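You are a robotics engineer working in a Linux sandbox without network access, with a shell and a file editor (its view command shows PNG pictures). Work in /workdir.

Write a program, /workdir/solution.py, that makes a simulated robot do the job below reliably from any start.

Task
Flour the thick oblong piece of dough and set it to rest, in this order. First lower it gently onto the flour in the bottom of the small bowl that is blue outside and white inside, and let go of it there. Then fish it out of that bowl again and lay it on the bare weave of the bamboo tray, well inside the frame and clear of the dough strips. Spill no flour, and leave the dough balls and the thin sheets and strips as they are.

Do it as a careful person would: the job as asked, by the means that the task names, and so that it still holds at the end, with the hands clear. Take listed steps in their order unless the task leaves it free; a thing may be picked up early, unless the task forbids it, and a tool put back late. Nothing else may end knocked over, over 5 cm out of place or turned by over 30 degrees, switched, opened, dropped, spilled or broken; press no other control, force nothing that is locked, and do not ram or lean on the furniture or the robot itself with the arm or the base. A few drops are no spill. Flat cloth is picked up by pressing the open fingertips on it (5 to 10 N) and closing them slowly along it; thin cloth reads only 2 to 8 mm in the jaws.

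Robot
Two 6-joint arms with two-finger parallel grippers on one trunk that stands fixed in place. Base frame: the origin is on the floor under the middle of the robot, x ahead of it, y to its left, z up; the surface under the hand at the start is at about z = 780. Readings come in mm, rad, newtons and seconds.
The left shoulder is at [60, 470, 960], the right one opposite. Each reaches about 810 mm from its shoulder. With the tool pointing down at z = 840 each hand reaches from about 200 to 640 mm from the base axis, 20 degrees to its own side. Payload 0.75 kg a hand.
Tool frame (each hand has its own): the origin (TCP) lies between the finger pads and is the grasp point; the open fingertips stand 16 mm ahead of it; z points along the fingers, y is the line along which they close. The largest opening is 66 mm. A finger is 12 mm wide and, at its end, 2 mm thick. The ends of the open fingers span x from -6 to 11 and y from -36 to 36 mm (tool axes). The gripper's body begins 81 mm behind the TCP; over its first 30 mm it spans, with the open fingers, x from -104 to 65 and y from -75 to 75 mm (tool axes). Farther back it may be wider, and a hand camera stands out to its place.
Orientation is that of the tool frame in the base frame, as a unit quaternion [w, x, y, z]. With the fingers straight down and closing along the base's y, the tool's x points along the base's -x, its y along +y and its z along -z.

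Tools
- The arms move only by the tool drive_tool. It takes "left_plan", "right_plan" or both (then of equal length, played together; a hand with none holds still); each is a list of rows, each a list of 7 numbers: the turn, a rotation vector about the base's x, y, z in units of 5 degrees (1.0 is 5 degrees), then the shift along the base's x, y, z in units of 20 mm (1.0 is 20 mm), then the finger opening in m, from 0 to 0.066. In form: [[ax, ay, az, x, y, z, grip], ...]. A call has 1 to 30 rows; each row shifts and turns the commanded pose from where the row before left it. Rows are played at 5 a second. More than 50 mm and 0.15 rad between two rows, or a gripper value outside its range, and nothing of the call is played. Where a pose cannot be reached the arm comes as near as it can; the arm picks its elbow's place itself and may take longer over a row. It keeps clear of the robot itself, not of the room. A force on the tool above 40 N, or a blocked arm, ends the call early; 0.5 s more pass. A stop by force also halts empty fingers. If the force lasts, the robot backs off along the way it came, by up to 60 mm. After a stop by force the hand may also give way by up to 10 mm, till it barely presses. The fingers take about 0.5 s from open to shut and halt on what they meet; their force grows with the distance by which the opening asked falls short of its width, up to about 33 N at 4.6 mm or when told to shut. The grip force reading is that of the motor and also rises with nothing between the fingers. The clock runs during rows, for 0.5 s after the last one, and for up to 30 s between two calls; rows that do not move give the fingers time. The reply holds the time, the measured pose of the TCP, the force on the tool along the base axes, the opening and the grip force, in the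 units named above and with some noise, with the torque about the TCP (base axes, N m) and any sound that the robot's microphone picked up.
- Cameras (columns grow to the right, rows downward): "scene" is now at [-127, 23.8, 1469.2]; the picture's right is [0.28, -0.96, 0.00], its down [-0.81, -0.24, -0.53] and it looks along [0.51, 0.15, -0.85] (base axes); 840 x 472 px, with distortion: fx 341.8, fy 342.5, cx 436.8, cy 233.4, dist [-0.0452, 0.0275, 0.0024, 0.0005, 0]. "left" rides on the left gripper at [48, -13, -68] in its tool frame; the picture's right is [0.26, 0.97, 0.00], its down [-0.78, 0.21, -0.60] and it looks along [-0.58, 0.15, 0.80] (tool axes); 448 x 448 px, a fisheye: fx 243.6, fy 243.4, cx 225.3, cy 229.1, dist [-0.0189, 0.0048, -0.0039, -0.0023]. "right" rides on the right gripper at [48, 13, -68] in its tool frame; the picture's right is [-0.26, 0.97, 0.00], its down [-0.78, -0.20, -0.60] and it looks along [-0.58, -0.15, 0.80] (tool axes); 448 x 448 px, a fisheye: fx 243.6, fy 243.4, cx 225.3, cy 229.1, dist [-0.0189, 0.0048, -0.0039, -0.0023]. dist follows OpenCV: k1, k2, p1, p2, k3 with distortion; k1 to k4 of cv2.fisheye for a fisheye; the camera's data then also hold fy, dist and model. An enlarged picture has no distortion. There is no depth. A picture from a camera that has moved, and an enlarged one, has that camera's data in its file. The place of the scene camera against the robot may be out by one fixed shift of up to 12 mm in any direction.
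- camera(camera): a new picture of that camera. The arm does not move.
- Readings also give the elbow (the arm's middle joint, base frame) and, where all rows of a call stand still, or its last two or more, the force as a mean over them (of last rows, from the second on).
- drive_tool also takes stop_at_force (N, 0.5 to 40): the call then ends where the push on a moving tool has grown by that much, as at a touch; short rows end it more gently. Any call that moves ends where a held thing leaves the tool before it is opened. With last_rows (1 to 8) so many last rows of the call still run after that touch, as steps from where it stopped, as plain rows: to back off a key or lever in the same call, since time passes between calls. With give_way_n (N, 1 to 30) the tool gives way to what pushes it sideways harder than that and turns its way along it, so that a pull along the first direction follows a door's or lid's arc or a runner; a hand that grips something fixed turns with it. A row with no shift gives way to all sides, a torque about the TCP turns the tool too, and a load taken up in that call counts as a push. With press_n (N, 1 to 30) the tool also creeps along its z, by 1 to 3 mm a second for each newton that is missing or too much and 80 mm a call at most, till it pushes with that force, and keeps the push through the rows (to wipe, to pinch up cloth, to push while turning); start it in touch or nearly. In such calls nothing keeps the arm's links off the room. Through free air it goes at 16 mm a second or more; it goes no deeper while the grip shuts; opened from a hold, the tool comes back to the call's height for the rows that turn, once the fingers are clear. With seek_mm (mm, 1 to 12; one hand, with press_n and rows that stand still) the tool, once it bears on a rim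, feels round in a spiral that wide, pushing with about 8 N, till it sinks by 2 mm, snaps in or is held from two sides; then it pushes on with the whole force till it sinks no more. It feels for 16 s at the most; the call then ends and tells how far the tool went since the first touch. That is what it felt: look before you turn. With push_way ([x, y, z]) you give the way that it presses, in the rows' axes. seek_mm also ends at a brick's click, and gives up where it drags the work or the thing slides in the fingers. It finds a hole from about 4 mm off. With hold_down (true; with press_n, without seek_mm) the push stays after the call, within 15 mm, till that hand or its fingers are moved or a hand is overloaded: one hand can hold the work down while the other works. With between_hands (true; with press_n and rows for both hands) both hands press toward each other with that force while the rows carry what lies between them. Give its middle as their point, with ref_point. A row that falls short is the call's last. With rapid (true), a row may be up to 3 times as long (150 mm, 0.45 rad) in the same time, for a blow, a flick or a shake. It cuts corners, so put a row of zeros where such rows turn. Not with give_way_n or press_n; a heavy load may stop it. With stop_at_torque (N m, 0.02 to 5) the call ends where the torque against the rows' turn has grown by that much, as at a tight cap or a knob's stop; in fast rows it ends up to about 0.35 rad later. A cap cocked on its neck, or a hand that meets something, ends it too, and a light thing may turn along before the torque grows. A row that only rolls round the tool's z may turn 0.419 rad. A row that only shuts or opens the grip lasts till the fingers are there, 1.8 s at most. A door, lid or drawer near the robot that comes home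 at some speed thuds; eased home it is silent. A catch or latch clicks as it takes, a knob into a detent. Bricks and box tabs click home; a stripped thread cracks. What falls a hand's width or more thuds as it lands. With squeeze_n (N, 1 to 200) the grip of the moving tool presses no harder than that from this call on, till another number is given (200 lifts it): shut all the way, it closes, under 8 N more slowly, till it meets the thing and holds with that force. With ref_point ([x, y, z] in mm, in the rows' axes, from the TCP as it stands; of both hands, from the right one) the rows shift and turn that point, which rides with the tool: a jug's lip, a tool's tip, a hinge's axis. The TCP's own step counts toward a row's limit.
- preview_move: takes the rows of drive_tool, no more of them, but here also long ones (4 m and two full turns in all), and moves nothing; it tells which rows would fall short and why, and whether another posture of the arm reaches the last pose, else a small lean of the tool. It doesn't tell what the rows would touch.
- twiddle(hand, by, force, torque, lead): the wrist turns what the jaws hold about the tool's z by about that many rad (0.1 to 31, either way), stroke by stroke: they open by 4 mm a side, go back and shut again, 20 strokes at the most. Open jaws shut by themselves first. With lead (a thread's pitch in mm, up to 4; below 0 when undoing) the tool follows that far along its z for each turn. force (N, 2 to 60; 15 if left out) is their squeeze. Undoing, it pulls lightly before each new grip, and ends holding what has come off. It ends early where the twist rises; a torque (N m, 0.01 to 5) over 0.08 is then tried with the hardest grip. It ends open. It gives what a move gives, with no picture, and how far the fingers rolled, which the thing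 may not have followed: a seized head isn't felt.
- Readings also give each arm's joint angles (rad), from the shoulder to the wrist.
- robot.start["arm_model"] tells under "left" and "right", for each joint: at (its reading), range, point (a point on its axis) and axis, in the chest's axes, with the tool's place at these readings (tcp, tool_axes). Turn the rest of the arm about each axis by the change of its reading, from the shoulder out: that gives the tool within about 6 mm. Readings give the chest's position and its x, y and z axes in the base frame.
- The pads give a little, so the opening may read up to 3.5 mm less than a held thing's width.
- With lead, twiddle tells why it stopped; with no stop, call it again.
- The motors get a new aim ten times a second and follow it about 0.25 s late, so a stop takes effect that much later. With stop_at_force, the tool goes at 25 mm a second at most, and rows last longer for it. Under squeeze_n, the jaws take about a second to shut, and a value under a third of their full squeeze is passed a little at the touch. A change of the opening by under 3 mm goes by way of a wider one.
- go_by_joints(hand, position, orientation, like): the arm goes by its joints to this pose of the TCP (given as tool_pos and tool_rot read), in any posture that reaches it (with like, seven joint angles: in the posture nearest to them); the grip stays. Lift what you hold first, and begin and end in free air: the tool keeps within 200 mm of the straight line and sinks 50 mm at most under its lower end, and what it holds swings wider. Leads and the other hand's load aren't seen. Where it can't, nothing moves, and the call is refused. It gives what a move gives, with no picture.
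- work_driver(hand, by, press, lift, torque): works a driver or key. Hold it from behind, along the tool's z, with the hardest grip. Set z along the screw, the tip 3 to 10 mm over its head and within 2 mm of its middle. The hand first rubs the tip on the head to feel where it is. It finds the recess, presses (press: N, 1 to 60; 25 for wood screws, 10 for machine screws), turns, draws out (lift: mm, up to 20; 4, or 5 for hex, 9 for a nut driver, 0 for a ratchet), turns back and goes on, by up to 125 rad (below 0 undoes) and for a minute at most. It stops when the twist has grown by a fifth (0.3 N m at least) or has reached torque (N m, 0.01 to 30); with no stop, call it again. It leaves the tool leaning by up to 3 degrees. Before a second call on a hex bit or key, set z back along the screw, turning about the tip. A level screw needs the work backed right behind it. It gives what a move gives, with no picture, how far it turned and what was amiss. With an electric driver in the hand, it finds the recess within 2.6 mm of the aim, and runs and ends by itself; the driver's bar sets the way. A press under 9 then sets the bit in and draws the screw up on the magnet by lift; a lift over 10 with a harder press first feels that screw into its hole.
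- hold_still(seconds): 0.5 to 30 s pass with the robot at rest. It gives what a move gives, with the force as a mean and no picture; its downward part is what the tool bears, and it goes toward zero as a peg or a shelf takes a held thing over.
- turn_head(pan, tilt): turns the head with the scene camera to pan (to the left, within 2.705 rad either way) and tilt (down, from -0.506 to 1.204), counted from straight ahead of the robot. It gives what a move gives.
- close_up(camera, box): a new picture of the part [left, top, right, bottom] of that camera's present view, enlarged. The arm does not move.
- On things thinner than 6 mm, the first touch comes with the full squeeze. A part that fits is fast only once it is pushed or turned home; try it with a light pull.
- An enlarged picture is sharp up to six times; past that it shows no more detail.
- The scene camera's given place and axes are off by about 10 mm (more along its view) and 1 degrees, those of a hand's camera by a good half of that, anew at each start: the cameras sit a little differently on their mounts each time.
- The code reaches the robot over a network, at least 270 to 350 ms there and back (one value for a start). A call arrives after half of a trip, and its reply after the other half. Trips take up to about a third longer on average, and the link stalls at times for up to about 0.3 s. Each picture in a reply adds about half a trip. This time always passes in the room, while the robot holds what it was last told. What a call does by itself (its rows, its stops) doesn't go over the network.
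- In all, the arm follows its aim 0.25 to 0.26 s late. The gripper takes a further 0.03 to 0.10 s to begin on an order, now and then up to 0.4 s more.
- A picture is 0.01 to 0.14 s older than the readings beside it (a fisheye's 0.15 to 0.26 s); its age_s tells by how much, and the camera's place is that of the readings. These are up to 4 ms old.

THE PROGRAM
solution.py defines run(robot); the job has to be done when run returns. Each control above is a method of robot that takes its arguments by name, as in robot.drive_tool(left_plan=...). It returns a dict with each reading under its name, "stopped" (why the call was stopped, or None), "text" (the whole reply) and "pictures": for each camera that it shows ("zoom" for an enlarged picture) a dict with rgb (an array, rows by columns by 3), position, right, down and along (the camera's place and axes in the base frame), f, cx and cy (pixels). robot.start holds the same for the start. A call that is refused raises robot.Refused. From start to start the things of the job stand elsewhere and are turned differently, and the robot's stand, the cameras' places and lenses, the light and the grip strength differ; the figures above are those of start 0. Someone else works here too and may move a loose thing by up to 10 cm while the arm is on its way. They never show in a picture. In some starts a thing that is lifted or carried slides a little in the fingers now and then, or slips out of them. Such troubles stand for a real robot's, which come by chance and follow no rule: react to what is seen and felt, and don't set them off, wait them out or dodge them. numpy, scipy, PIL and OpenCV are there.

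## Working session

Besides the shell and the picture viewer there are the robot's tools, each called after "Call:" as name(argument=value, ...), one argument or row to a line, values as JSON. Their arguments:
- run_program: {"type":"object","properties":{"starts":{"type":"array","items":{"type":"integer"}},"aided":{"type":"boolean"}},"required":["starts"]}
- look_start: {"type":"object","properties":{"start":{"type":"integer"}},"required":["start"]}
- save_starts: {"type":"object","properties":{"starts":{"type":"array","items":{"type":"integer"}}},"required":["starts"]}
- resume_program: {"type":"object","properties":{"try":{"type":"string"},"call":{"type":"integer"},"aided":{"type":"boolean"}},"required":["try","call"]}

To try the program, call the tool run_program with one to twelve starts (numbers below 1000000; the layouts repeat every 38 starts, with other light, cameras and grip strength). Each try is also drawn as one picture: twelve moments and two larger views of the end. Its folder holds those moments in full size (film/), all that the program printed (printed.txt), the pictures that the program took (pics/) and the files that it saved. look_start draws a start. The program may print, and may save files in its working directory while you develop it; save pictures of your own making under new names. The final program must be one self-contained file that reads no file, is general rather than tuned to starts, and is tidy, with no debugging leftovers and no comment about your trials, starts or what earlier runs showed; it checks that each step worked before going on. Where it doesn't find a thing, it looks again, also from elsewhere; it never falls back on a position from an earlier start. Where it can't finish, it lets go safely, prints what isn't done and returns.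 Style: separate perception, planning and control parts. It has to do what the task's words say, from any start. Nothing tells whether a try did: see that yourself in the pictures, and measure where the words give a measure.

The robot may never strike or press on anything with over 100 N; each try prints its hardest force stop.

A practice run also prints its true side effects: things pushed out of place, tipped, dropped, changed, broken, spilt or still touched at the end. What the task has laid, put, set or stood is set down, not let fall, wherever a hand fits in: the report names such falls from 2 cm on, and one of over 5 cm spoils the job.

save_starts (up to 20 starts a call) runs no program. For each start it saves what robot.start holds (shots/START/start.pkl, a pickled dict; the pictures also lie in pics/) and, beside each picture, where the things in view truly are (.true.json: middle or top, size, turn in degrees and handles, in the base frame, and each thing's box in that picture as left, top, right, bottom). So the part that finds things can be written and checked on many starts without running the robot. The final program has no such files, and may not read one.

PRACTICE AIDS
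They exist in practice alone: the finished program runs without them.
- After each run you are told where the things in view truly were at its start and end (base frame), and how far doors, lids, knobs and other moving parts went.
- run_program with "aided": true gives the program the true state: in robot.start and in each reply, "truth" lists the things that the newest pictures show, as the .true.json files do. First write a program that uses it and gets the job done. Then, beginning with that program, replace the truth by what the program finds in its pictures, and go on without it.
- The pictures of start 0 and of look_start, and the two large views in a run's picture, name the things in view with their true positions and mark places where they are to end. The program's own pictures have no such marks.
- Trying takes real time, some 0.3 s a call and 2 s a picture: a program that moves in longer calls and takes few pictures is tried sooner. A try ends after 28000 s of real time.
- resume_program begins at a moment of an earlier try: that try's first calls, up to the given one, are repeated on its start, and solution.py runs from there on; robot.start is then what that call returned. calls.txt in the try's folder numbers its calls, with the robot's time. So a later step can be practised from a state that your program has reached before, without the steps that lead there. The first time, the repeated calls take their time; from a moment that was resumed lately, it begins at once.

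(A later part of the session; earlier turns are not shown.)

View /tmp/m1.png

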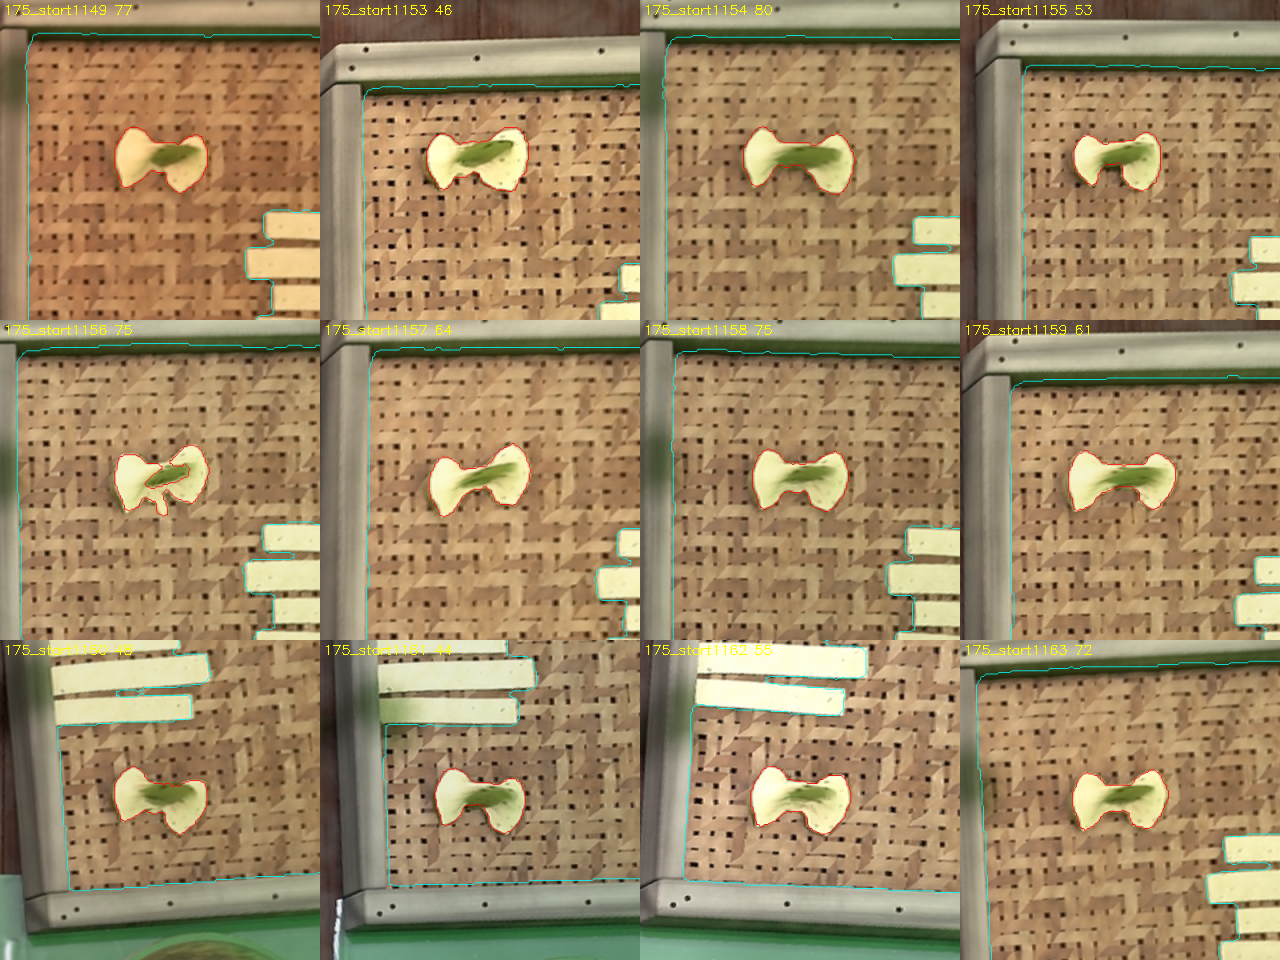

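View /tmp/m.png

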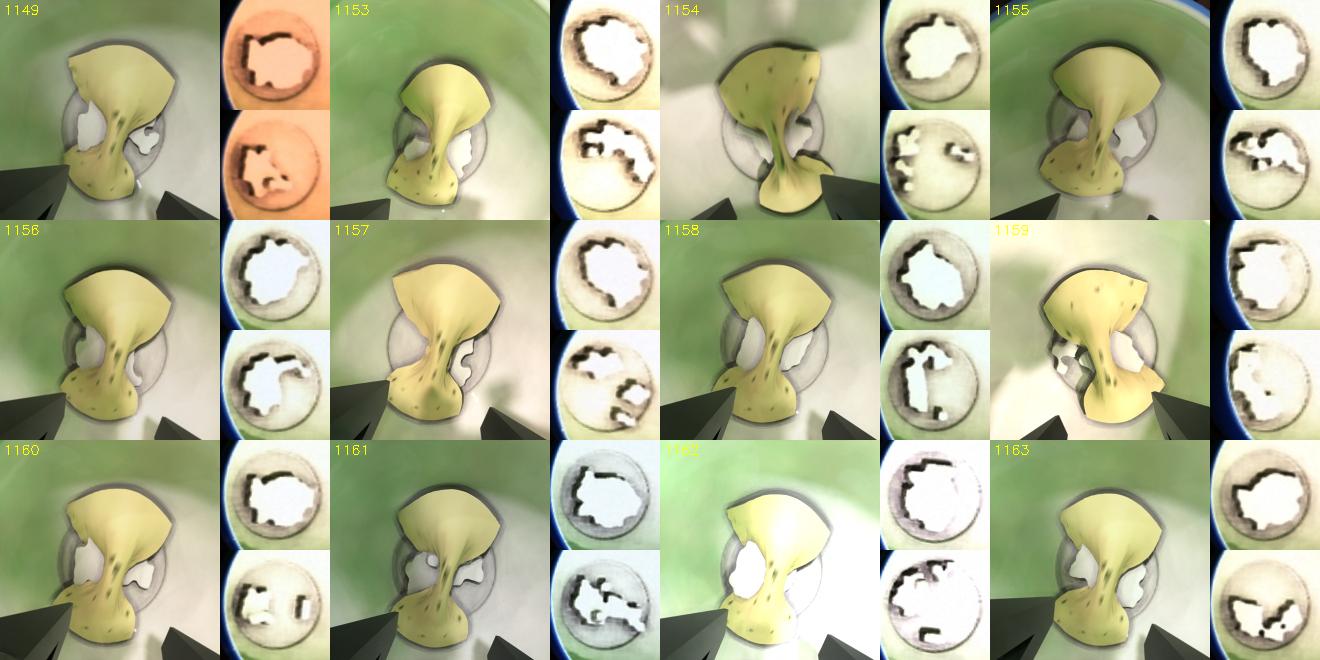

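Call:
run_program(
  starts=[1164,1165,1166,1167,1168,1169,1170,1171,1172,1173,1174,1175],
)

```text
start 1164: the program ran to its end; ended at 254 s after 146 calls; force stops 0; side effects: none; picture: runs/176_start1164/film.png
truly, at the start (base frame, mm): flattened dough piece middle [427.0, -215.0, 784.0]; cereal bowl middle [376.0, 146.0, 814.0], turned -96.0 degrees; bamboo tray middle [730.0, 422.0, 796.0], turned -90.0 degrees; floury dough bowl middle [608.0, 58.0, 827.0], turned -90.0 degrees; dough lump middle [616.0, 74.0, 827.0]
truly, at the end (base frame, mm): flattened dough piece middle [662.0, 461.0, 798.0]; cereal bowl middle [376.0, 146.0, 814.0], turned -96.0 degrees; bamboo tray middle [730.0, 422.0, 796.0], turned -90.0 degrees; pasta machine crank middle [503.0, -495.0, 871.0], turned to -0.0 degrees (shut 0.0, open 360.0); left wide noodle roller middle [563.0, -600.0, 887.0], turned to 0.0 degrees (shut 0.0, open 360.0); right wide noodle roller middle [562.0, -617.0, 887.0], turned to 0.0 degrees (shut 0.0, open 360.0); plain roller middle [566.0, -548.0, 880.0], turned to -0.0 degrees (shut 0.0, open 360.0); left fine noodle roller middle [561.0, -635.0, 887.0], turned to 0.0 degrees (shut 0.0, open 360.0); right fine noodle roller middle [560.0, -652.0, 887.0], turned to 0.0 degrees (shut 0.0, open 360.0); thickness dial middle [668.0, -536.0, 880.0], turned to 45.0 degrees (shut 0.0, open 270.0)
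truly, parts that move: pasta machine crank turns from 0 (shut) to 360 (open) degrees: -0 at the start, -0 to -0 on the way, -0 at the end; right wide noodle roller turns from 0 (shut) to 360 (open) degrees: 0 at the start, 0 to 0 on the way, 0 at the end; plain roller turns from 0 (shut) to 360 (open) degrees: -0 at the start, -0 to -0 on the way, -0 at the end; right fine noodle roller turns from 0 (shut) to 360 (open) degrees: 0 at the start, 0 to 0 on the way, 0 at the end; thickness dial turns from 0 (shut) to 270 (open) degrees: 45 at the start, 45 to 45 on the way, 45 at the end; left wide noodle roller turns from 0 (shut) to 360 (open) degrees: 0 at the start, 0 to 0 on the way, 0 at the end; left fine noodle roller turns from 0 (shut) to 360 (open) degrees: 0 at the start, 0 to 0 on the way, 0 at the end
Done: the floured dough rests on the tray's bare weave.

start 1165: the program ran to its end; ended at 251 s after 147 calls; force stops 0; side effects: none; picture: runs/176_start1165/film.png
truly, at the start (base frame, mm): flattened dough piece middle [427.0, -215.0, 784.0]; cereal bowl middle [347.0, 143.0, 814.0], turned -83.0 degrees; bamboo tray middle [683.0, 469.0, 796.0], turned -89.0 degrees; floury dough bowl middle [608.0, 58.0, 827.0], turned -90.0 degrees; dough lump middle [616.0, 74.0, 827.0]; purple spatula middle [522.0, -296.0, 784.0], turned -151.0 degrees
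truly, at the end (base frame, mm): flattened dough piece middle [623.0, 509.0, 797.0]; cereal bowl middle [347.0, 143.0, 814.0], turned -83.0 degrees; bamboo tray middle [683.0, 469.0, 796.0], turned -89.0 degrees; pasta machine crank middle [503.0, -495.0, 871.0], turned to -0.0 degrees (shut 0.0, open 360.0); left wide noodle roller middle [563.0, -600.0, 887.0], turned to 0.0 degrees (shut 0.0, open 360.0); right wide noodle roller middle [562.0, -617.0, 887.0], turned to 0.0 degrees (shut 0.0, open 360.0); left fine noodle roller middle [561.0, -635.0, 887.0], turned to 0.0 degrees (shut 0.0, open 360.0); plain roller middle [566.0, -548.0, 880.0], turned to -0.0 degrees (shut 0.0, open 360.0); right fine noodle roller middle [560.0, -652.0, 887.0], turned to 0.0 degrees (shut 0.0, open 360.0); thickness dial middle [668.0, -536.0, 880.0], turned to 45.0 degrees (shut 0.0, open 270.0)
truly, parts that move: pasta machine crank turns from 0 (shut) to 360 (open) degrees: -0 at the start, -0 to -0 on the way, -0 at the end; right wide noodle roller turns from 0 (shut) to 360 (open) degrees: 0 at the start, 0 to 0 on the way, 0 at the end; left fine noodle roller turns from 0 (shut) to 360 (open) degrees: 0 at the start, 0 to 0 on the way, 0 at the end; plain roller turns from 0 (shut) to 360 (open) degrees: -0 at the start, -0 to -0 on the way, -0 at the end; right fine noodle roller turns from 0 (shut) to 360 (open) degrees: 0 at the start, 0 to 0 on the way, 0 at the end; thickness dial turns from 0 (shut) to 270 (open) degrees: 45 at the start, 45 to 45 on the way, 45 at the end; left wide noodle roller turns from 0 (shut) to 360 (open) degrees: 0 at the start, 0 to 0 on the way, 0 at the end; kitchen scale tare button slides from 0 (shut) to 2 (open) mm: -0 at the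 start, -0 to -0 on the way, -0 at the end
Done: the floured dough rests on the tray's bare weave.

start 1166: the program ran to its end; ended at 263 s after 146 calls; force stops 0; side effects: none; picture: runs/176_start1166/film.png
truly, at the start (base frame, mm): flattened dough piece middle [427.0, -215.0, 784.0]; cereal bowl middle [366.0, 116.0, 814.0], turned -90.0 degrees; bamboo tray middle [748.0, 445.0, 796.0], turned -92.0 degrees; floury dough bowl middle [608.0, 58.0, 827.0], turned -90.0 degrees; dough lump middle [616.0, 74.0, 827.0]; purple spatula middle [522.0, -296.0, 784.0], turned -151.0 degrees
truly, at the end (base frame, mm): flattened dough piece middle [675.0, 468.0, 797.0]; cereal bowl middle [366.0, 116.0, 814.0], turned -90.0 degrees; bamboo tray middle [748.0, 445.0, 796.0], turned -92.0 degrees; pasta machine crank middle [503.0, -495.0, 871.0], turned to -0.0 degrees (shut 0.0, open 360.0); left wide noodle roller middle [563.0, -599.0, 887.0], turned to 0.0 degrees (shut 0.0, open 360.0); right wide noodle roller middle [562.0, -616.0, 887.0], turned to 0.0 degrees (shut 0.0, open 360.0); plain roller middle [566.0, -548.0, 880.0], turned to -0.0 degrees (shut 0.0, open 360.0); left fine noodle roller middle [561.0, -635.0, 887.0], turned to 0.0 degrees (shut 0.0, open 360.0); right fine noodle roller middle [560.0, -652.0, 887.0], turned to 0.0 degrees (shut 0.0, open 360.0); thickness dial middle [668.0, -536.0, 880.0], turned to 45.0 degrees (shut 0.0, open 270.0)
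truly, parts that move: pasta machine crank turns from 0 (shut) to 360 (open) degrees: -0 at the start, -0 to -0 on the way, -0 at the end; right wide noodle roller turns from 0 (shut) to 360 (open) degrees: 0 at the start, 0 to 0 on the way, 0 at the end; plain roller turns from 0 (shut) to 360 (open) degrees: -0 at the start, -0 to -0 on the way, -0 at the end; right fine noodle roller turns from 0 (shut) to 360 (open) degrees: 0 at the start, 0 to 0 on the way, 0 at the end; thickness dial turns from 0 (shut) to 270 (open) degrees: 45 at the start, 45 to 45 on the way, 45 at the end; left wide noodle roller turns from 0 (shut) to 360 (open) degrees: 0 at the start, 0 to 0 on the way, 0 at the end; left fine noodle roller turns from 0 (shut) to 360 (open) degrees: 0 at the start, 0 to 0 on the way, 0 at the end
Done: the floured dough rests on the tray's bare weave.

start 1167: the program ran to its end; ended at 261 s after 148 calls; force stops 0; side effects: none; picture: runs/176_start1167/film.png
truly, at the start (base frame, mm): flattened dough piece middle [427.0, -215.0, 784.0]; cereal bowl middle [285.0, 135.0, 814.0], turned -121.0 degrees; bamboo tray middle [653.0, 408.0, 796.0], turned -90.0 degrees; floury dough bowl middle [608.0, 58.0, 827.0], turned -90.0 degrees; dough lump middle [616.0, 74.0, 827.0]; purple spatula middle [522.0, -296.0, 784.0], turned -151.0 degrees
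truly, at the end (base frame, mm): flattened dough piece middle [591.0, 445.0, 798.0]; cereal bowl middle [285.0, 135.0, 814.0], turned -121.0 degrees; bamboo tray middle [653.0, 408.0, 796.0], turned -90.0 degrees; pasta machine crank middle [503.0, -495.0, 871.0], turned to -0.0 degrees (shut 0.0, open 360.0); left wide noodle roller middle [563.0, -600.0, 887.0], turned to 0.0 degrees (shut 0.0, open 360.0); right wide noodle roller middle [562.0, -617.0, 887.0], turned to 0.0 degrees (shut 0.0, open 360.0); plain roller middle [566.0, -548.0, 880.0], turned to -0.0 degrees (shut 0.0, open 360.0); left fine noodle roller middle [561.0, -635.0, 887.0], turned to 0.0 degrees (shut 0.0, open 360.0); right fine noodle roller middle [560.0, -652.0, 887.0], turned to 0.0 degrees (shut 0.0, open 360.0); thickness dial middle [668.0, -536.0, 880.0], turned to 45.0 degrees (shut 0.0, open 270.0)
truly, parts that move: pasta machine crank turns from 0 (shut) to 360 (open) degrees: -0 at the start, -0 to -0 on the way, -0 at the end; left wide noodle roller turns from 0 (shut) to 360 (open) degrees: 0 at the start, 0 to 0 on the way, 0 at the end; right wide noodle roller turns from 0 (shut) to 360 (open) degrees: 0 at the start, 0 to 0 on the way, 0 at the end; plain roller turns from 0 (shut) to 360 (open) degrees: -0 at the start, -0 to -0 on the way, -0 at the end; left fine noodle roller turns from 0 (shut) to 360 (open) degrees: 0 at the start, 0 to 0 on the way, 0 at the end; right fine noodle roller turns from 0 (shut) to 360 (open) degrees: 0 at the start, 0 to 0 on the way, 0 at the end; thickness dial turns from 0 (shut) to 270 (open) degrees: 45 at the start, 45 to 45 on the way, 45 at the end
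Done: the floured dough rests on the tray's bare weave.

start 1168: the program ran to its end; ended at 192 s after 114 calls; force stops 0; side effects: none; picture: runs/176_start1168/film.png
truly, at the start (base frame, mm): flattened dough piece middle [477.0, -215.0, 784.0]; cereal bowl middle [356.0, -31.0, 814.0], turned -36.0 degrees; bamboo tray middle [738.0, 454.0, 796.0], turned 83.0 degrees; purple spatula middle [572.0, -296.0, 784.0], turned -151.0 degrees; floury dough bowl middle [658.0, 58.0, 827.0], turned -90.0 degrees; dough lump middle [666.0, 74.0, 827.0]
truly, at the end (base frame, mm): flattened dough piece middle [635.0, 391.0, 799.0]; cereal bowl middle [356.0, -31.0, 814.0], turned -36.0 degrees; bamboo tray middle [738.0, 454.0, 796.0], turned 83.0 degrees; pasta machine crank middle [553.0, -495.0, 871.0], turned to -0.0 degrees (shut 0.0, open 360.0); left wide noodle roller middle [613.0, -599.0, 887.0], turned to 0.0 degrees (shut 0.0, open 360.0); right wide noodle roller middle [612.0, -616.0, 887.0], turned to 0.0 degrees (shut 0.0, open 360.0); plain roller middle [616.0, -548.0, 880.0], turned to -0.0 degrees (shut 0.0, open 360.0); left fine noodle roller middle [611.0, -635.0, 887.0], turned to 0.0 degrees (shut 0.0, open 360.0); right fine noodle roller middle [610.0, -652.0, 887.0], turned to 0.0 degrees (shut 0.0, open 360.0); rested dough strip middle [615.0, 573.0, 791.0], its own corners [[687.0, 550.0, 790.0], [690.0, 576.0, 790.0], [543.0, 596.0, 790.0], [540.0, 570.0, 790.0]], 100% lying open; rested dough strip middle [609.0, 498.0, 791.0], its own corners [[685.0, 472.0, 790.0], [689.0, 499.0, 791.0], [533.0, 522.0, 791.0], [529.0, 496.0, 791.0]], 100% lying open; rested dough strip middle [625.0, 534.0, 791.0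], its own corners [[711.0, 508.0, 790.0], [714.0, 539.0, 791.0], [539.0, 559.0, 791.0], [535.0, 528.0, 791.0]], 100% lying open; rested dough strip middle [631.0, 610.0, 791.0], its own corners [[710.0, 581.0, 791.0], [714.0, 610.0, 791.0], [551.0, 637.0, 790.0], [547.0, 609.0, 791.0]], 100% lying open
truly, parts that move: pasta machine crank turns from 0 (shut) to 360 (open) degrees: -0 at the start, -0 to -0 on the way, -0 at the end; right wide noodle roller turns from 0 (shut) to 360 (open) degrees: 0 at the start, 0 to 0 on the way, 0 at the end; plain roller turns from 0 (shut) to 360 (open) degrees: -0 at the start, -0 to -0 on the way, -0 at the end; left wide noodle roller turns from 0 (shut) to 360 (open) degrees: 0 at the start, 0 to 0 on the way, 0 at the end; right fine noodle roller turns from 0 (shut) to 360 (open) degrees: 0 at the start, 0 to 0 on the way, 0 at the end; thickness dial turns from 0 (shut) to 270 (open) degrees: 45 at the start, 45 to 45 on the way, 45 at the end; left fine noodle roller turns from 0 (shut) to 360 (open) degrees: 0 at the start, 0 to 0 on the way, 0 at the end
Done: the floured dough rests on the tray's bare weave.

start 1169: the program ran to its end; ended at 205 s after 113 calls; force stops 0; side effects: none; picture: runs/176_start1169/film.png
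truly, at the start (base frame, mm): flattened dough piece middle [427.0, -215.0, 784.0]; cereal bowl middle [302.0, 90.0, 814.0], turned 20.0 degrees; bamboo tray middle [730.0, 422.0, 796.0], turned -90.0 degrees; dough lump middle [616.0, 74.0, 827.0]; floury dough bowl middle [608.0, 58.0, 827.0], turned -90.0 degrees; purple spatula middle [522.0, -296.0, 784.0], turned -151.0 degrees
truly, at the end (base frame, mm): flattened dough piece middle [664.0, 445.0, 796.0]; cereal bowl middle [302.0, 90.0, 814.0], turned 20.0 degrees; bamboo tray middle [730.0, 422.0, 796.0], turned -90.0 degrees; pasta machine crank middle [503.0, -495.0, 871.0], turned to -0.0 degrees (shut 0.0, open 360.0); left wide noodle roller middle [563.0, -600.0, 887.0], turned to 0.0 degrees (shut 0.0, open 360.0); right wide noodle roller middle [562.0, -617.0, 887.0], turned to 0.0 degrees (shut 0.0, open 360.0); plain roller middle [566.0, -548.0, 880.0], turned to -0.0 degrees (shut 0.0, open 360.0); left fine noodle roller middle [561.0, -635.0, 887.0], turned to 0.0 degrees (shut 0.0, open 360.0); right fine noodle roller middle [560.0, -652.0, 887.0], turned to 0.0 degrees (shut 0.0, open 360.0); thickness dial middle [668.0, -536.0, 880.0], turned to 45.0 degrees (shut 0.0, open 270.0)
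truly, parts that move: pasta machine crank turns from 0 (shut) to 360 (open) degrees: -0 at the start, -0 to -0 on the way, -0 at the end; right wide noodle roller turns from 0 (shut) to 360 (open) degrees: 0 at the start, 0 to 0 on the way, 0 at the end; plain roller turns from 0 (shut) to 360 (open) degrees: -0 at the start, -0 to -0 on the way, -0 at the end; left wide noodle roller turns from 0 (shut) to 360 (open) degrees: 0 at the start, 0 to 0 on the way, 0 at the end; left fine noodle roller turns from 0 (shut) to 360 (open) degrees: 0 at the start, 0 to 0 on the way, 0 at the end; right fine noodle roller turns from 0 (shut) to 360 (open) degrees: 0 at the start, 0 to 0 on the way, 0 at the end; thickness dial turns from 0 (shut) to 270 (open) degrees: 45 at the start, 45 to 45 on the way, 45 at the end
Done: the floured dough rests on the tray's bare weave.

start 1170: the program ran to its end; ended at 196 s after 114 calls; force stops 0; side effects: none; picture: runs/176_start1170/film.png
truly, at the start (base frame, mm): flattened dough piece middle [427.0, -215.0, 784.0]; cereal bowl middle [383.0, 21.0, 814.0], turned -5.0 degrees; bamboo tray middle [743.0, 440.0, 796.0], turned 86.0 degrees; purple spatula middle [522.0, -296.0, 784.0], turned -151.0 degrees; floury dough bowl middle [608.0, 58.0, 827.0], turned -90.0 degrees; dough lump middle [616.0, 74.0, 827.0]
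truly, at the end (base frame, mm): flattened dough piece middle [624.0, 371.0, 797.0]; cereal bowl middle [383.0, 21.0, 814.0], turned -5.0 degrees; bamboo tray middle [743.0, 440.0, 796.0], turned 86.0 degrees; pasta machine crank middle [503.0, -495.0, 871.0], turned to -0.0 degrees (shut 0.0, open 360.0); left wide noodle roller middle [563.0, -600.0, 887.0], turned to 0.0 degrees (shut 0.0, open 360.0); right wide noodle roller middle [562.0, -617.0, 887.0], turned to 0.0 degrees (shut 0.0, open 360.0); plain roller middle [566.0, -548.0, 880.0], turned to -0.0 degrees (shut 0.0, open 360.0); left fine noodle roller middle [561.0, -635.0, 887.0], turned to 0.0 degrees (shut 0.0, open 360.0); right fine noodle roller middle [560.0, -652.0, 887.0], turned to 0.0 degrees (shut 0.0, open 360.0); thickness dial middle [668.0, -536.0, 880.0], turned to 45.0 degrees (shut 0.0, open 270.0); rested dough strip middle [613.0, 551.0, 791.0], its own corners [[686.0, 533.0, 790.0], [688.0, 558.0, 790.0], [539.0, 569.0, 790.0], [538.0, 543.0, 790.0]], 100% lying open; rested dough strip middle [612.0, 475.0, 791.0], its own corners [[689.0, 454.0, 790.0], [691.0, 481.0, 791.0], [534.0, 495.0, 791.0], [532.0, 468.0, 791.0]], 100% lying open; rested dough strip middle [626.0, 589.0, 791.0], its own corners [[707.0, 565.0, 791.0], [710.0, 594.0, 791.0], [545.0, 611.0, 790.0], [542.0, 582.0, 791.0]], 100% lying open; rested dough strip middle [625.0, 512.0, 791.0], its own corners [[713.0, 492.0, 790.0], [714.0, 523.0, 791.0], [537.0, 532.0, 791.0], [536.0, 501.0, 791.0]], 100% lying open
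truly, parts that move: pasta machine crank turns from 0 (shut) to 360 (open) degrees: -0 at the start, -0 to -0 on the way, -0 at the end; right wide noodle roller turns from 0 (shut) to 360 (open) degrees: 0 at the start, 0 to 0 on the way, 0 at the end; plain roller turns from 0 (shut) to 360 (open) degrees: -0 at the start, -0 to -0 on the way, -0 at the end; left wide noodle roller turns from 0 (shut) to 360 (open) degrees: 0 at the start, 0 to 0 on the way, 0 at the end; right fine noodle roller turns from 0 (shut) to 360 (open) degrees: 0 at the start, 0 to 0 on the way, 0 at the end; thickness dial turns from 0 (shut) to 270 (open) degrees: 45 at the start, 45 to 45 on the way, 45 at the end; left fine noodle roller turns from 0 (shut) to 360 (open) degrees: 0 at the start, 0 to 0 on the way, 0 at the end
Done: the floured dough rests on the tray's bare weave.

start 1171: the program ran to its end; ended at 200 s after 111 calls; force stops 0; side effects: none; picture: runs/176_start1171/film.png
truly, at the start (base frame, mm): flattened dough piece middle [427.0, -215.0, 784.0]; cereal bowl middle [346.0, 119.0, 814.0], turned -57.0 degrees; bamboo tray middle [730.0, 422.0, 796.0], turned -90.0 degrees; floury dough bowl middle [608.0, 58.0, 827.0], turned -90.0 degrees; dough lump middle [616.0, 74.0, 827.0]
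truly, at the end (base frame, mm): flattened dough piece middle [659.0, 460.0, 797.0]; cereal bowl middle [346.0, 119.0, 814.0], turned -57.0 degrees; bamboo tray middle [730.0, 422.0, 796.0], turned -90.0 degrees; pasta machine crank middle [503.0, -495.0, 871.0], turned to -0.0 degrees (shut 0.0, open 360.0); left wide noodle roller middle [563.0, -600.0, 887.0], turned to 0.0 degrees (shut 0.0, open 360.0); right wide noodle roller middle [562.0, -617.0, 887.0], turned to 0.0 degrees (shut 0.0, open 360.0); plain roller middle [566.0, -548.0, 880.0], turned to -0.0 degrees (shut 0.0, open 360.0); left fine noodle roller middle [561.0, -635.0, 887.0], turned to 0.0 degrees (shut 0.0, open 360.0); right fine noodle roller middle [560.0, -652.0, 887.0], turned to 0.0 degrees (shut 0.0, open 360.0); thickness dial middle [668.0, -536.0, 880.0], turned to 45.0 degrees (shut 0.0, open 270.0)
truly, parts that move: pasta machine crank turns from 0 (shut) to 360 (open) degrees: -0 at the start, -0 to -0 on the way, -0 at the end; right wide noodle roller turns from 0 (shut) to 360 (open) degrees: 0 at the start, 0 to 0 on the way, 0 at the end; plain roller turns from 0 (shut) to 360 (open) degrees: -0 at the start, -0 to -0 on the way, -0 at the end; right fine noodle roller turns from 0 (shut) to 360 (open) degrees: 0 at the start, 0 to 0 on the way, 0 at the end; thickness dial turns from 0 (shut) to 270 (open) degrees: 45 at the start, 45 to 45 on the way, 45 at the end; left wide noodle roller turns from 0 (shut) to 360 (open) degrees: 0 at the start, 0 to 0 on the way, 0 at the end; left fine noodle roller turns from 0 (shut) to 360 (open) degrees: 0 at the start, 0 to 0 on the way, 0 at the end
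Done: the floured dough rests on the tray's bare weave.

start 1172: the program ran to its end; ended at 217 s after 117 calls; force stops 0; side effects: none; picture: runs/176_start1172/film.png
truly, at the start (base frame, mm): flattened dough piece middle [427.0, -215.0, 784.0]; cereal bowl middle [290.0, 100.0, 814.0], turned -100.0 degrees; bamboo tray middle [755.0, 444.0, 796.0], turned -90.0 degrees; floury dough bowl middle [608.0, 58.0, 827.0], turned -90.0 degrees; dough lump middle [616.0, 74.0, 827.0]; purple spatula middle [522.0, -296.0, 784.0], turned -151.0 degrees
truly, at the end (base frame, mm): flattened dough piece middle [676.0, 467.0, 797.0]; cereal bowl middle [290.0, 100.0, 814.0], turned -100.0 degrees; bamboo tray middle [755.0, 444.0, 796.0], turned -90.0 degrees; pasta machine crank middle [503.0, -495.0, 871.0], turned to -0.0 degrees (shut 0.0, open 360.0); left wide noodle roller middle [563.0, -599.0, 887.0], turned to 0.0 degrees (shut 0.0, open 360.0); right wide noodle roller middle [562.0, -616.0, 887.0], turned to 0.0 degrees (shut 0.0, open 360.0); plain roller middle [566.0, -548.0, 880.0], turned to -0.0 degrees (shut 0.0, open 360.0); left fine noodle roller middle [561.0, -635.0, 887.0], turned to 0.0 degrees (shut 0.0, open 360.0); right fine noodle roller middle [560.0, -652.0, 887.0], turned to 0.0 degrees (shut 0.0, open 360.0); thickness dial middle [668.0, -536.0, 880.0], turned to 45.0 degrees (shut 0.0, open 270.0)
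truly, parts that move: pasta machine crank turns from 0 (shut) to 360 (open) degrees: -0 at the start, -0 to -0 on the way, -0 at the end; plain roller turns from 0 (shut) to 360 (open) degrees: -0 at the start, -0 to -0 on the way, -0 at the end; left fine noodle roller turns from 0 (shut) to 360 (open) degrees: 0 at the start, 0 to 0 on the way, 0 at the end; thickness dial turns from 0 (shut) to 270 (open) degrees: 45 at the start, 45 to 45 on the way, 45 at the end; left wide noodle roller turns from 0 (shut) to 360 (open) degrees: 0 at the start, 0 to 0 on the way, 0 at the end; right wide noodle roller turns from 0 (shut) to 360 (open) degrees: 0 at the start, 0 to 0 on the way, 0 at the end; right fine noodle roller turns from 0 (shut) to 360 (open) degrees: 0 at the start, 0 to 0 on the way, 0 at the end
Done: the floured dough rests on the tray's bare weave.

start 1173: the program ran to its end; ended at 240 s after 142 calls; force stops 0; side effects: none; picture: runs/176_start1173/film.png
truly, at the start (base frame, mm): flattened dough piece middle [427.0, -215.0, 784.0]; cereal bowl middle [364.0, 120.0, 814.0], turned -69.0 degrees; bamboo tray middle [730.0, 422.0, 796.0], turned -90.0 degrees; floury dough bowl middle [608.0, 58.0, 827.0], turned -90.0 degrees; dough lump middle [616.0, 74.0, 827.0]; purple spatula middle [522.0, -296.0, 784.0], turned -151.0 degrees
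truly, at the end (base frame, mm): flattened dough piece middle [660.0, 465.0, 797.0]; cereal bowl middle [364.0, 120.0, 814.0], turned -69.0 degrees; bamboo tray middle [730.0, 422.0, 796.0], turned -90.0 degrees; pasta machine crank middle [503.0, -495.0, 871.0], turned to -0.0 degrees (shut 0.0, open 360.0); left wide noodle roller middle [563.0, -600.0, 887.0], turned to 0.0 degrees (shut 0.0, open 360.0); right wide noodle roller middle [562.0, -617.0, 887.0], turned to 0.0 degrees (shut 0.0, open 360.0); plain roller middle [566.0, -548.0, 880.0], turned to -0.0 degrees (shut 0.0, open 360.0); left fine noodle roller middle [561.0, -635.0, 887.0], turned to 0.0 degrees (shut 0.0, open 360.0); right fine noodle roller middle [560.0, -652.0, 887.0], turned to 0.0 degrees (shut 0.0, open 360.0); thickness dial middle [668.0, -536.0, 880.0], turned to 45.0 degrees (shut 0.0, open 270.0)
truly, parts that move: pasta machine crank turns from 0 (shut) to 360 (open) degrees: -0 at the start, -0 to -0 on the way, -0 at the end; right wide noodle roller turns from 0 (shut) to 360 (open) degrees: 0 at the start, 0 to 0 on the way, 0 at the end; plain roller turns from 0 (shut) to 360 (open) degrees: -0 at the start, -0 to -0 on the way, -0 at the end; left fine noodle roller turns from 0 (shut) to 360 (open) degrees: 0 at the start, 0 to 0 on the way, 0 at the end; right fine noodle roller turns from 0 (shut) to 360 (open) degrees: 0 at the start, 0 to 0 on the way, 0 at the end; thickness dial turns from 0 (shut) to 270 (open) degrees: 45 at the start, 45 to 45 on the way, 45 at the end; left wide noodle roller turns from 0 (shut) to 360 (open) degrees: 0 at the start, 0 to 0 on the way, 0 at the end
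Done: the floured dough rests on the tray's bare weave.

start 1174: the program ran to its end; ended at 199 s after 110 calls; force stops 0; side effects: none; picture: runs/176_start1174/film.png
truly, at the start (base frame, mm): flattened dough piece middle [427.0, -215.0, 784.0]; cereal bowl middle [369.0, 94.0, 814.0], turned 107.0 degrees; bamboo tray middle [741.0, 439.0, 796.0], turned 89.0 degrees; dough lump middle [616.0, 74.0, 827.0]; floury dough bowl middle [608.0, 58.0, 827.0], turned -90.0 degrees; purple spatula middle [522.0, -296.0, 784.0], turned -151.0 degrees
truly, at the end (base frame, mm): flattened dough piece middle [627.0, 362.0, 797.0]; cereal bowl middle [369.0, 94.0, 814.0], turned 107.0 degrees; bamboo tray middle [741.0, 439.0, 796.0], turned 89.0 degrees; pasta machine crank middle [503.0, -495.0, 871.0], turned to -0.0 degrees (shut 0.0, open 360.0); left wide noodle roller middle [563.0, -599.0, 887.0], turned to 0.0 degrees (shut 0.0, open 360.0); right wide noodle roller middle [562.0, -616.0, 887.0], turned to 0.0 degrees (shut 0.0, open 360.0); plain roller middle [566.0, -548.0, 880.0], turned to -0.0 degrees (shut 0.0, open 360.0); left fine noodle roller middle [561.0, -635.0, 887.0], turned to 0.0 degrees (shut 0.0, open 360.0); right fine noodle roller middle [560.0, -652.0, 887.0], turned to 0.0 degrees (shut 0.0, open 360.0); thickness dial middle [668.0, -536.0, 880.0], turned to 45.0 degrees (shut 0.0, open 270.0); rested dough strip middle [605.0, 544.0, 791.0], its own corners [[679.0, 529.0, 790.0], [679.0, 555.0, 790.0], [531.0, 558.0, 790.0], [531.0, 532.0, 790.0]], 100% lying open; rested dough strip middle [617.0, 582.0, 791.0], its own corners [[699.0, 562.0, 791.0], [700.0, 591.0, 791.0], [534.0, 600.0, 790.0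], [533.0, 571.0, 791.0]], 100% lying open; rested dough strip middle [608.0, 468.0, 791.0], its own corners [[687.0, 451.0, 790.0], [687.0, 478.0, 791.0], [529.0, 484.0, 791.0], [529.0, 457.0, 791.0]], 100% lying open; rested dough strip middle [620.0, 505.0, 791.0], its own corners [[708.0, 490.0, 790.0], [708.0, 520.0, 791.0], [531.0, 520.0, 791.0], [531.0, 489.0, 791.0]], 100% lying open
truly, parts that move: pasta machine crank turns from 0 (shut) to 360 (open) degrees: -0 at the start, -0 to -0 on the way, -0 at the end; plain roller turns from 0 (shut) to 360 (open) degrees: -0 at the start, -0 to -0 on the way, -0 at the end; left wide noodle roller turns from 0 (shut) to 360 (open) degrees: 0 at the start, 0 to 0 on the way, 0 at the end; right wide noodle roller turns from 0 (shut) to 360 (open) degrees: 0 at the start, 0 to 0 on the way, 0 at the end; left fine noodle roller turns from 0 (shut) to 360 (open) degrees: 0 at the start, 0 to 0 on the way, 0 at the end; right fine noodle roller turns from 0 (shut) to 360 (open) degrees: 0 at the start, 0 to 0 on the way, 0 at the end; thickness dial turns from 0 (shut) to 270 (open) degrees: 45 at the start, 45 to 45 on the way, 45 at the end
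Done: the floured dough rests on the tray's bare weave.

start 1175: the program ran to its end; ended at 202 s after 114 calls; force stops 0; side effects: none; picture: runs/176_start1175/film.png
truly, at the start (base frame, mm): flattened dough piece middle [427.0, -215.0, 784.0]; cereal bowl middle [328.0, 64.0, 814.0], turned 55.0 degrees; bamboo tray middle [730.0, 422.0, 796.0], turned -90.0 degrees; purple spatula middle [522.0, -296.0, 784.0], turned -151.0 degrees; floury dough bowl middle [608.0, 58.0, 827.0], turned -90.0 degrees; dough lump middle [616.0, 74.0, 827.0]
truly, at the end (base frame, mm): flattened dough piece middle [663.0, 456.0, 796.0]; cereal bowl middle [328.0, 64.0, 814.0], turned 55.0 degrees; bamboo tray middle [730.0, 422.0, 796.0], turned -90.0 degrees; pasta machine crank middle [503.0, -495.0, 871.0], turned to -0.0 degrees (shut 0.0, open 360.0); left wide noodle roller middle [563.0, -600.0, 887.0], turned to 0.0 degrees (shut 0.0, open 360.0); right wide noodle roller middle [562.0, -617.0, 887.0], turned to 0.0 degrees (shut 0.0, open 360.0); plain roller middle [566.0, -548.0, 880.0], turned to -0.0 degrees (shut 0.0, open 360.0); left fine noodle roller middle [561.0, -635.0, 887.0], turned to 0.0 degrees (shut 0.0, open 360.0); right fine noodle roller middle [560.0, -652.0, 887.0], turned to 0.0 degrees (shut 0.0, open 360.0); thickness dial middle [668.0, -536.0, 880.0], turned to 45.0 degrees (shut 0.0, open 270.0)
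truly, parts that move: pasta machine crank turns from 0 (shut) to 360 (open) degrees: -0 at the start, -0 to -0 on the way, -0 at the end; plain roller turns from 0 (shut) to 360 (open) degrees: -0 at the start, -0 to -0 on the way, -0 at the end; left wide noodle roller turns from 0 (shut) to 360 (open) degrees: 0 at the start, 0 to 0 on the way, 0 at the end; right wide noodle roller turns from 0 (shut) to 360 (open) degrees: 0 at the start, 0 to 0 on the way, 0 at the end; left fine noodle roller turns from 0 (shut) to 360 (open) degrees: 0 at the start, 0 to 0 on the way, 0 at the end; right fine noodle roller turns from 0 (shut) to 360 (open) degrees: 0 at the start, 0 to 0 on the way, 0 at the end; thickness dial turns from 0 (shut) to 270 (open) degrees: 45 at the start, 45 to 45 on the way, 45 at the end
Done: the floured dough rests on the tray's bare weave.
```

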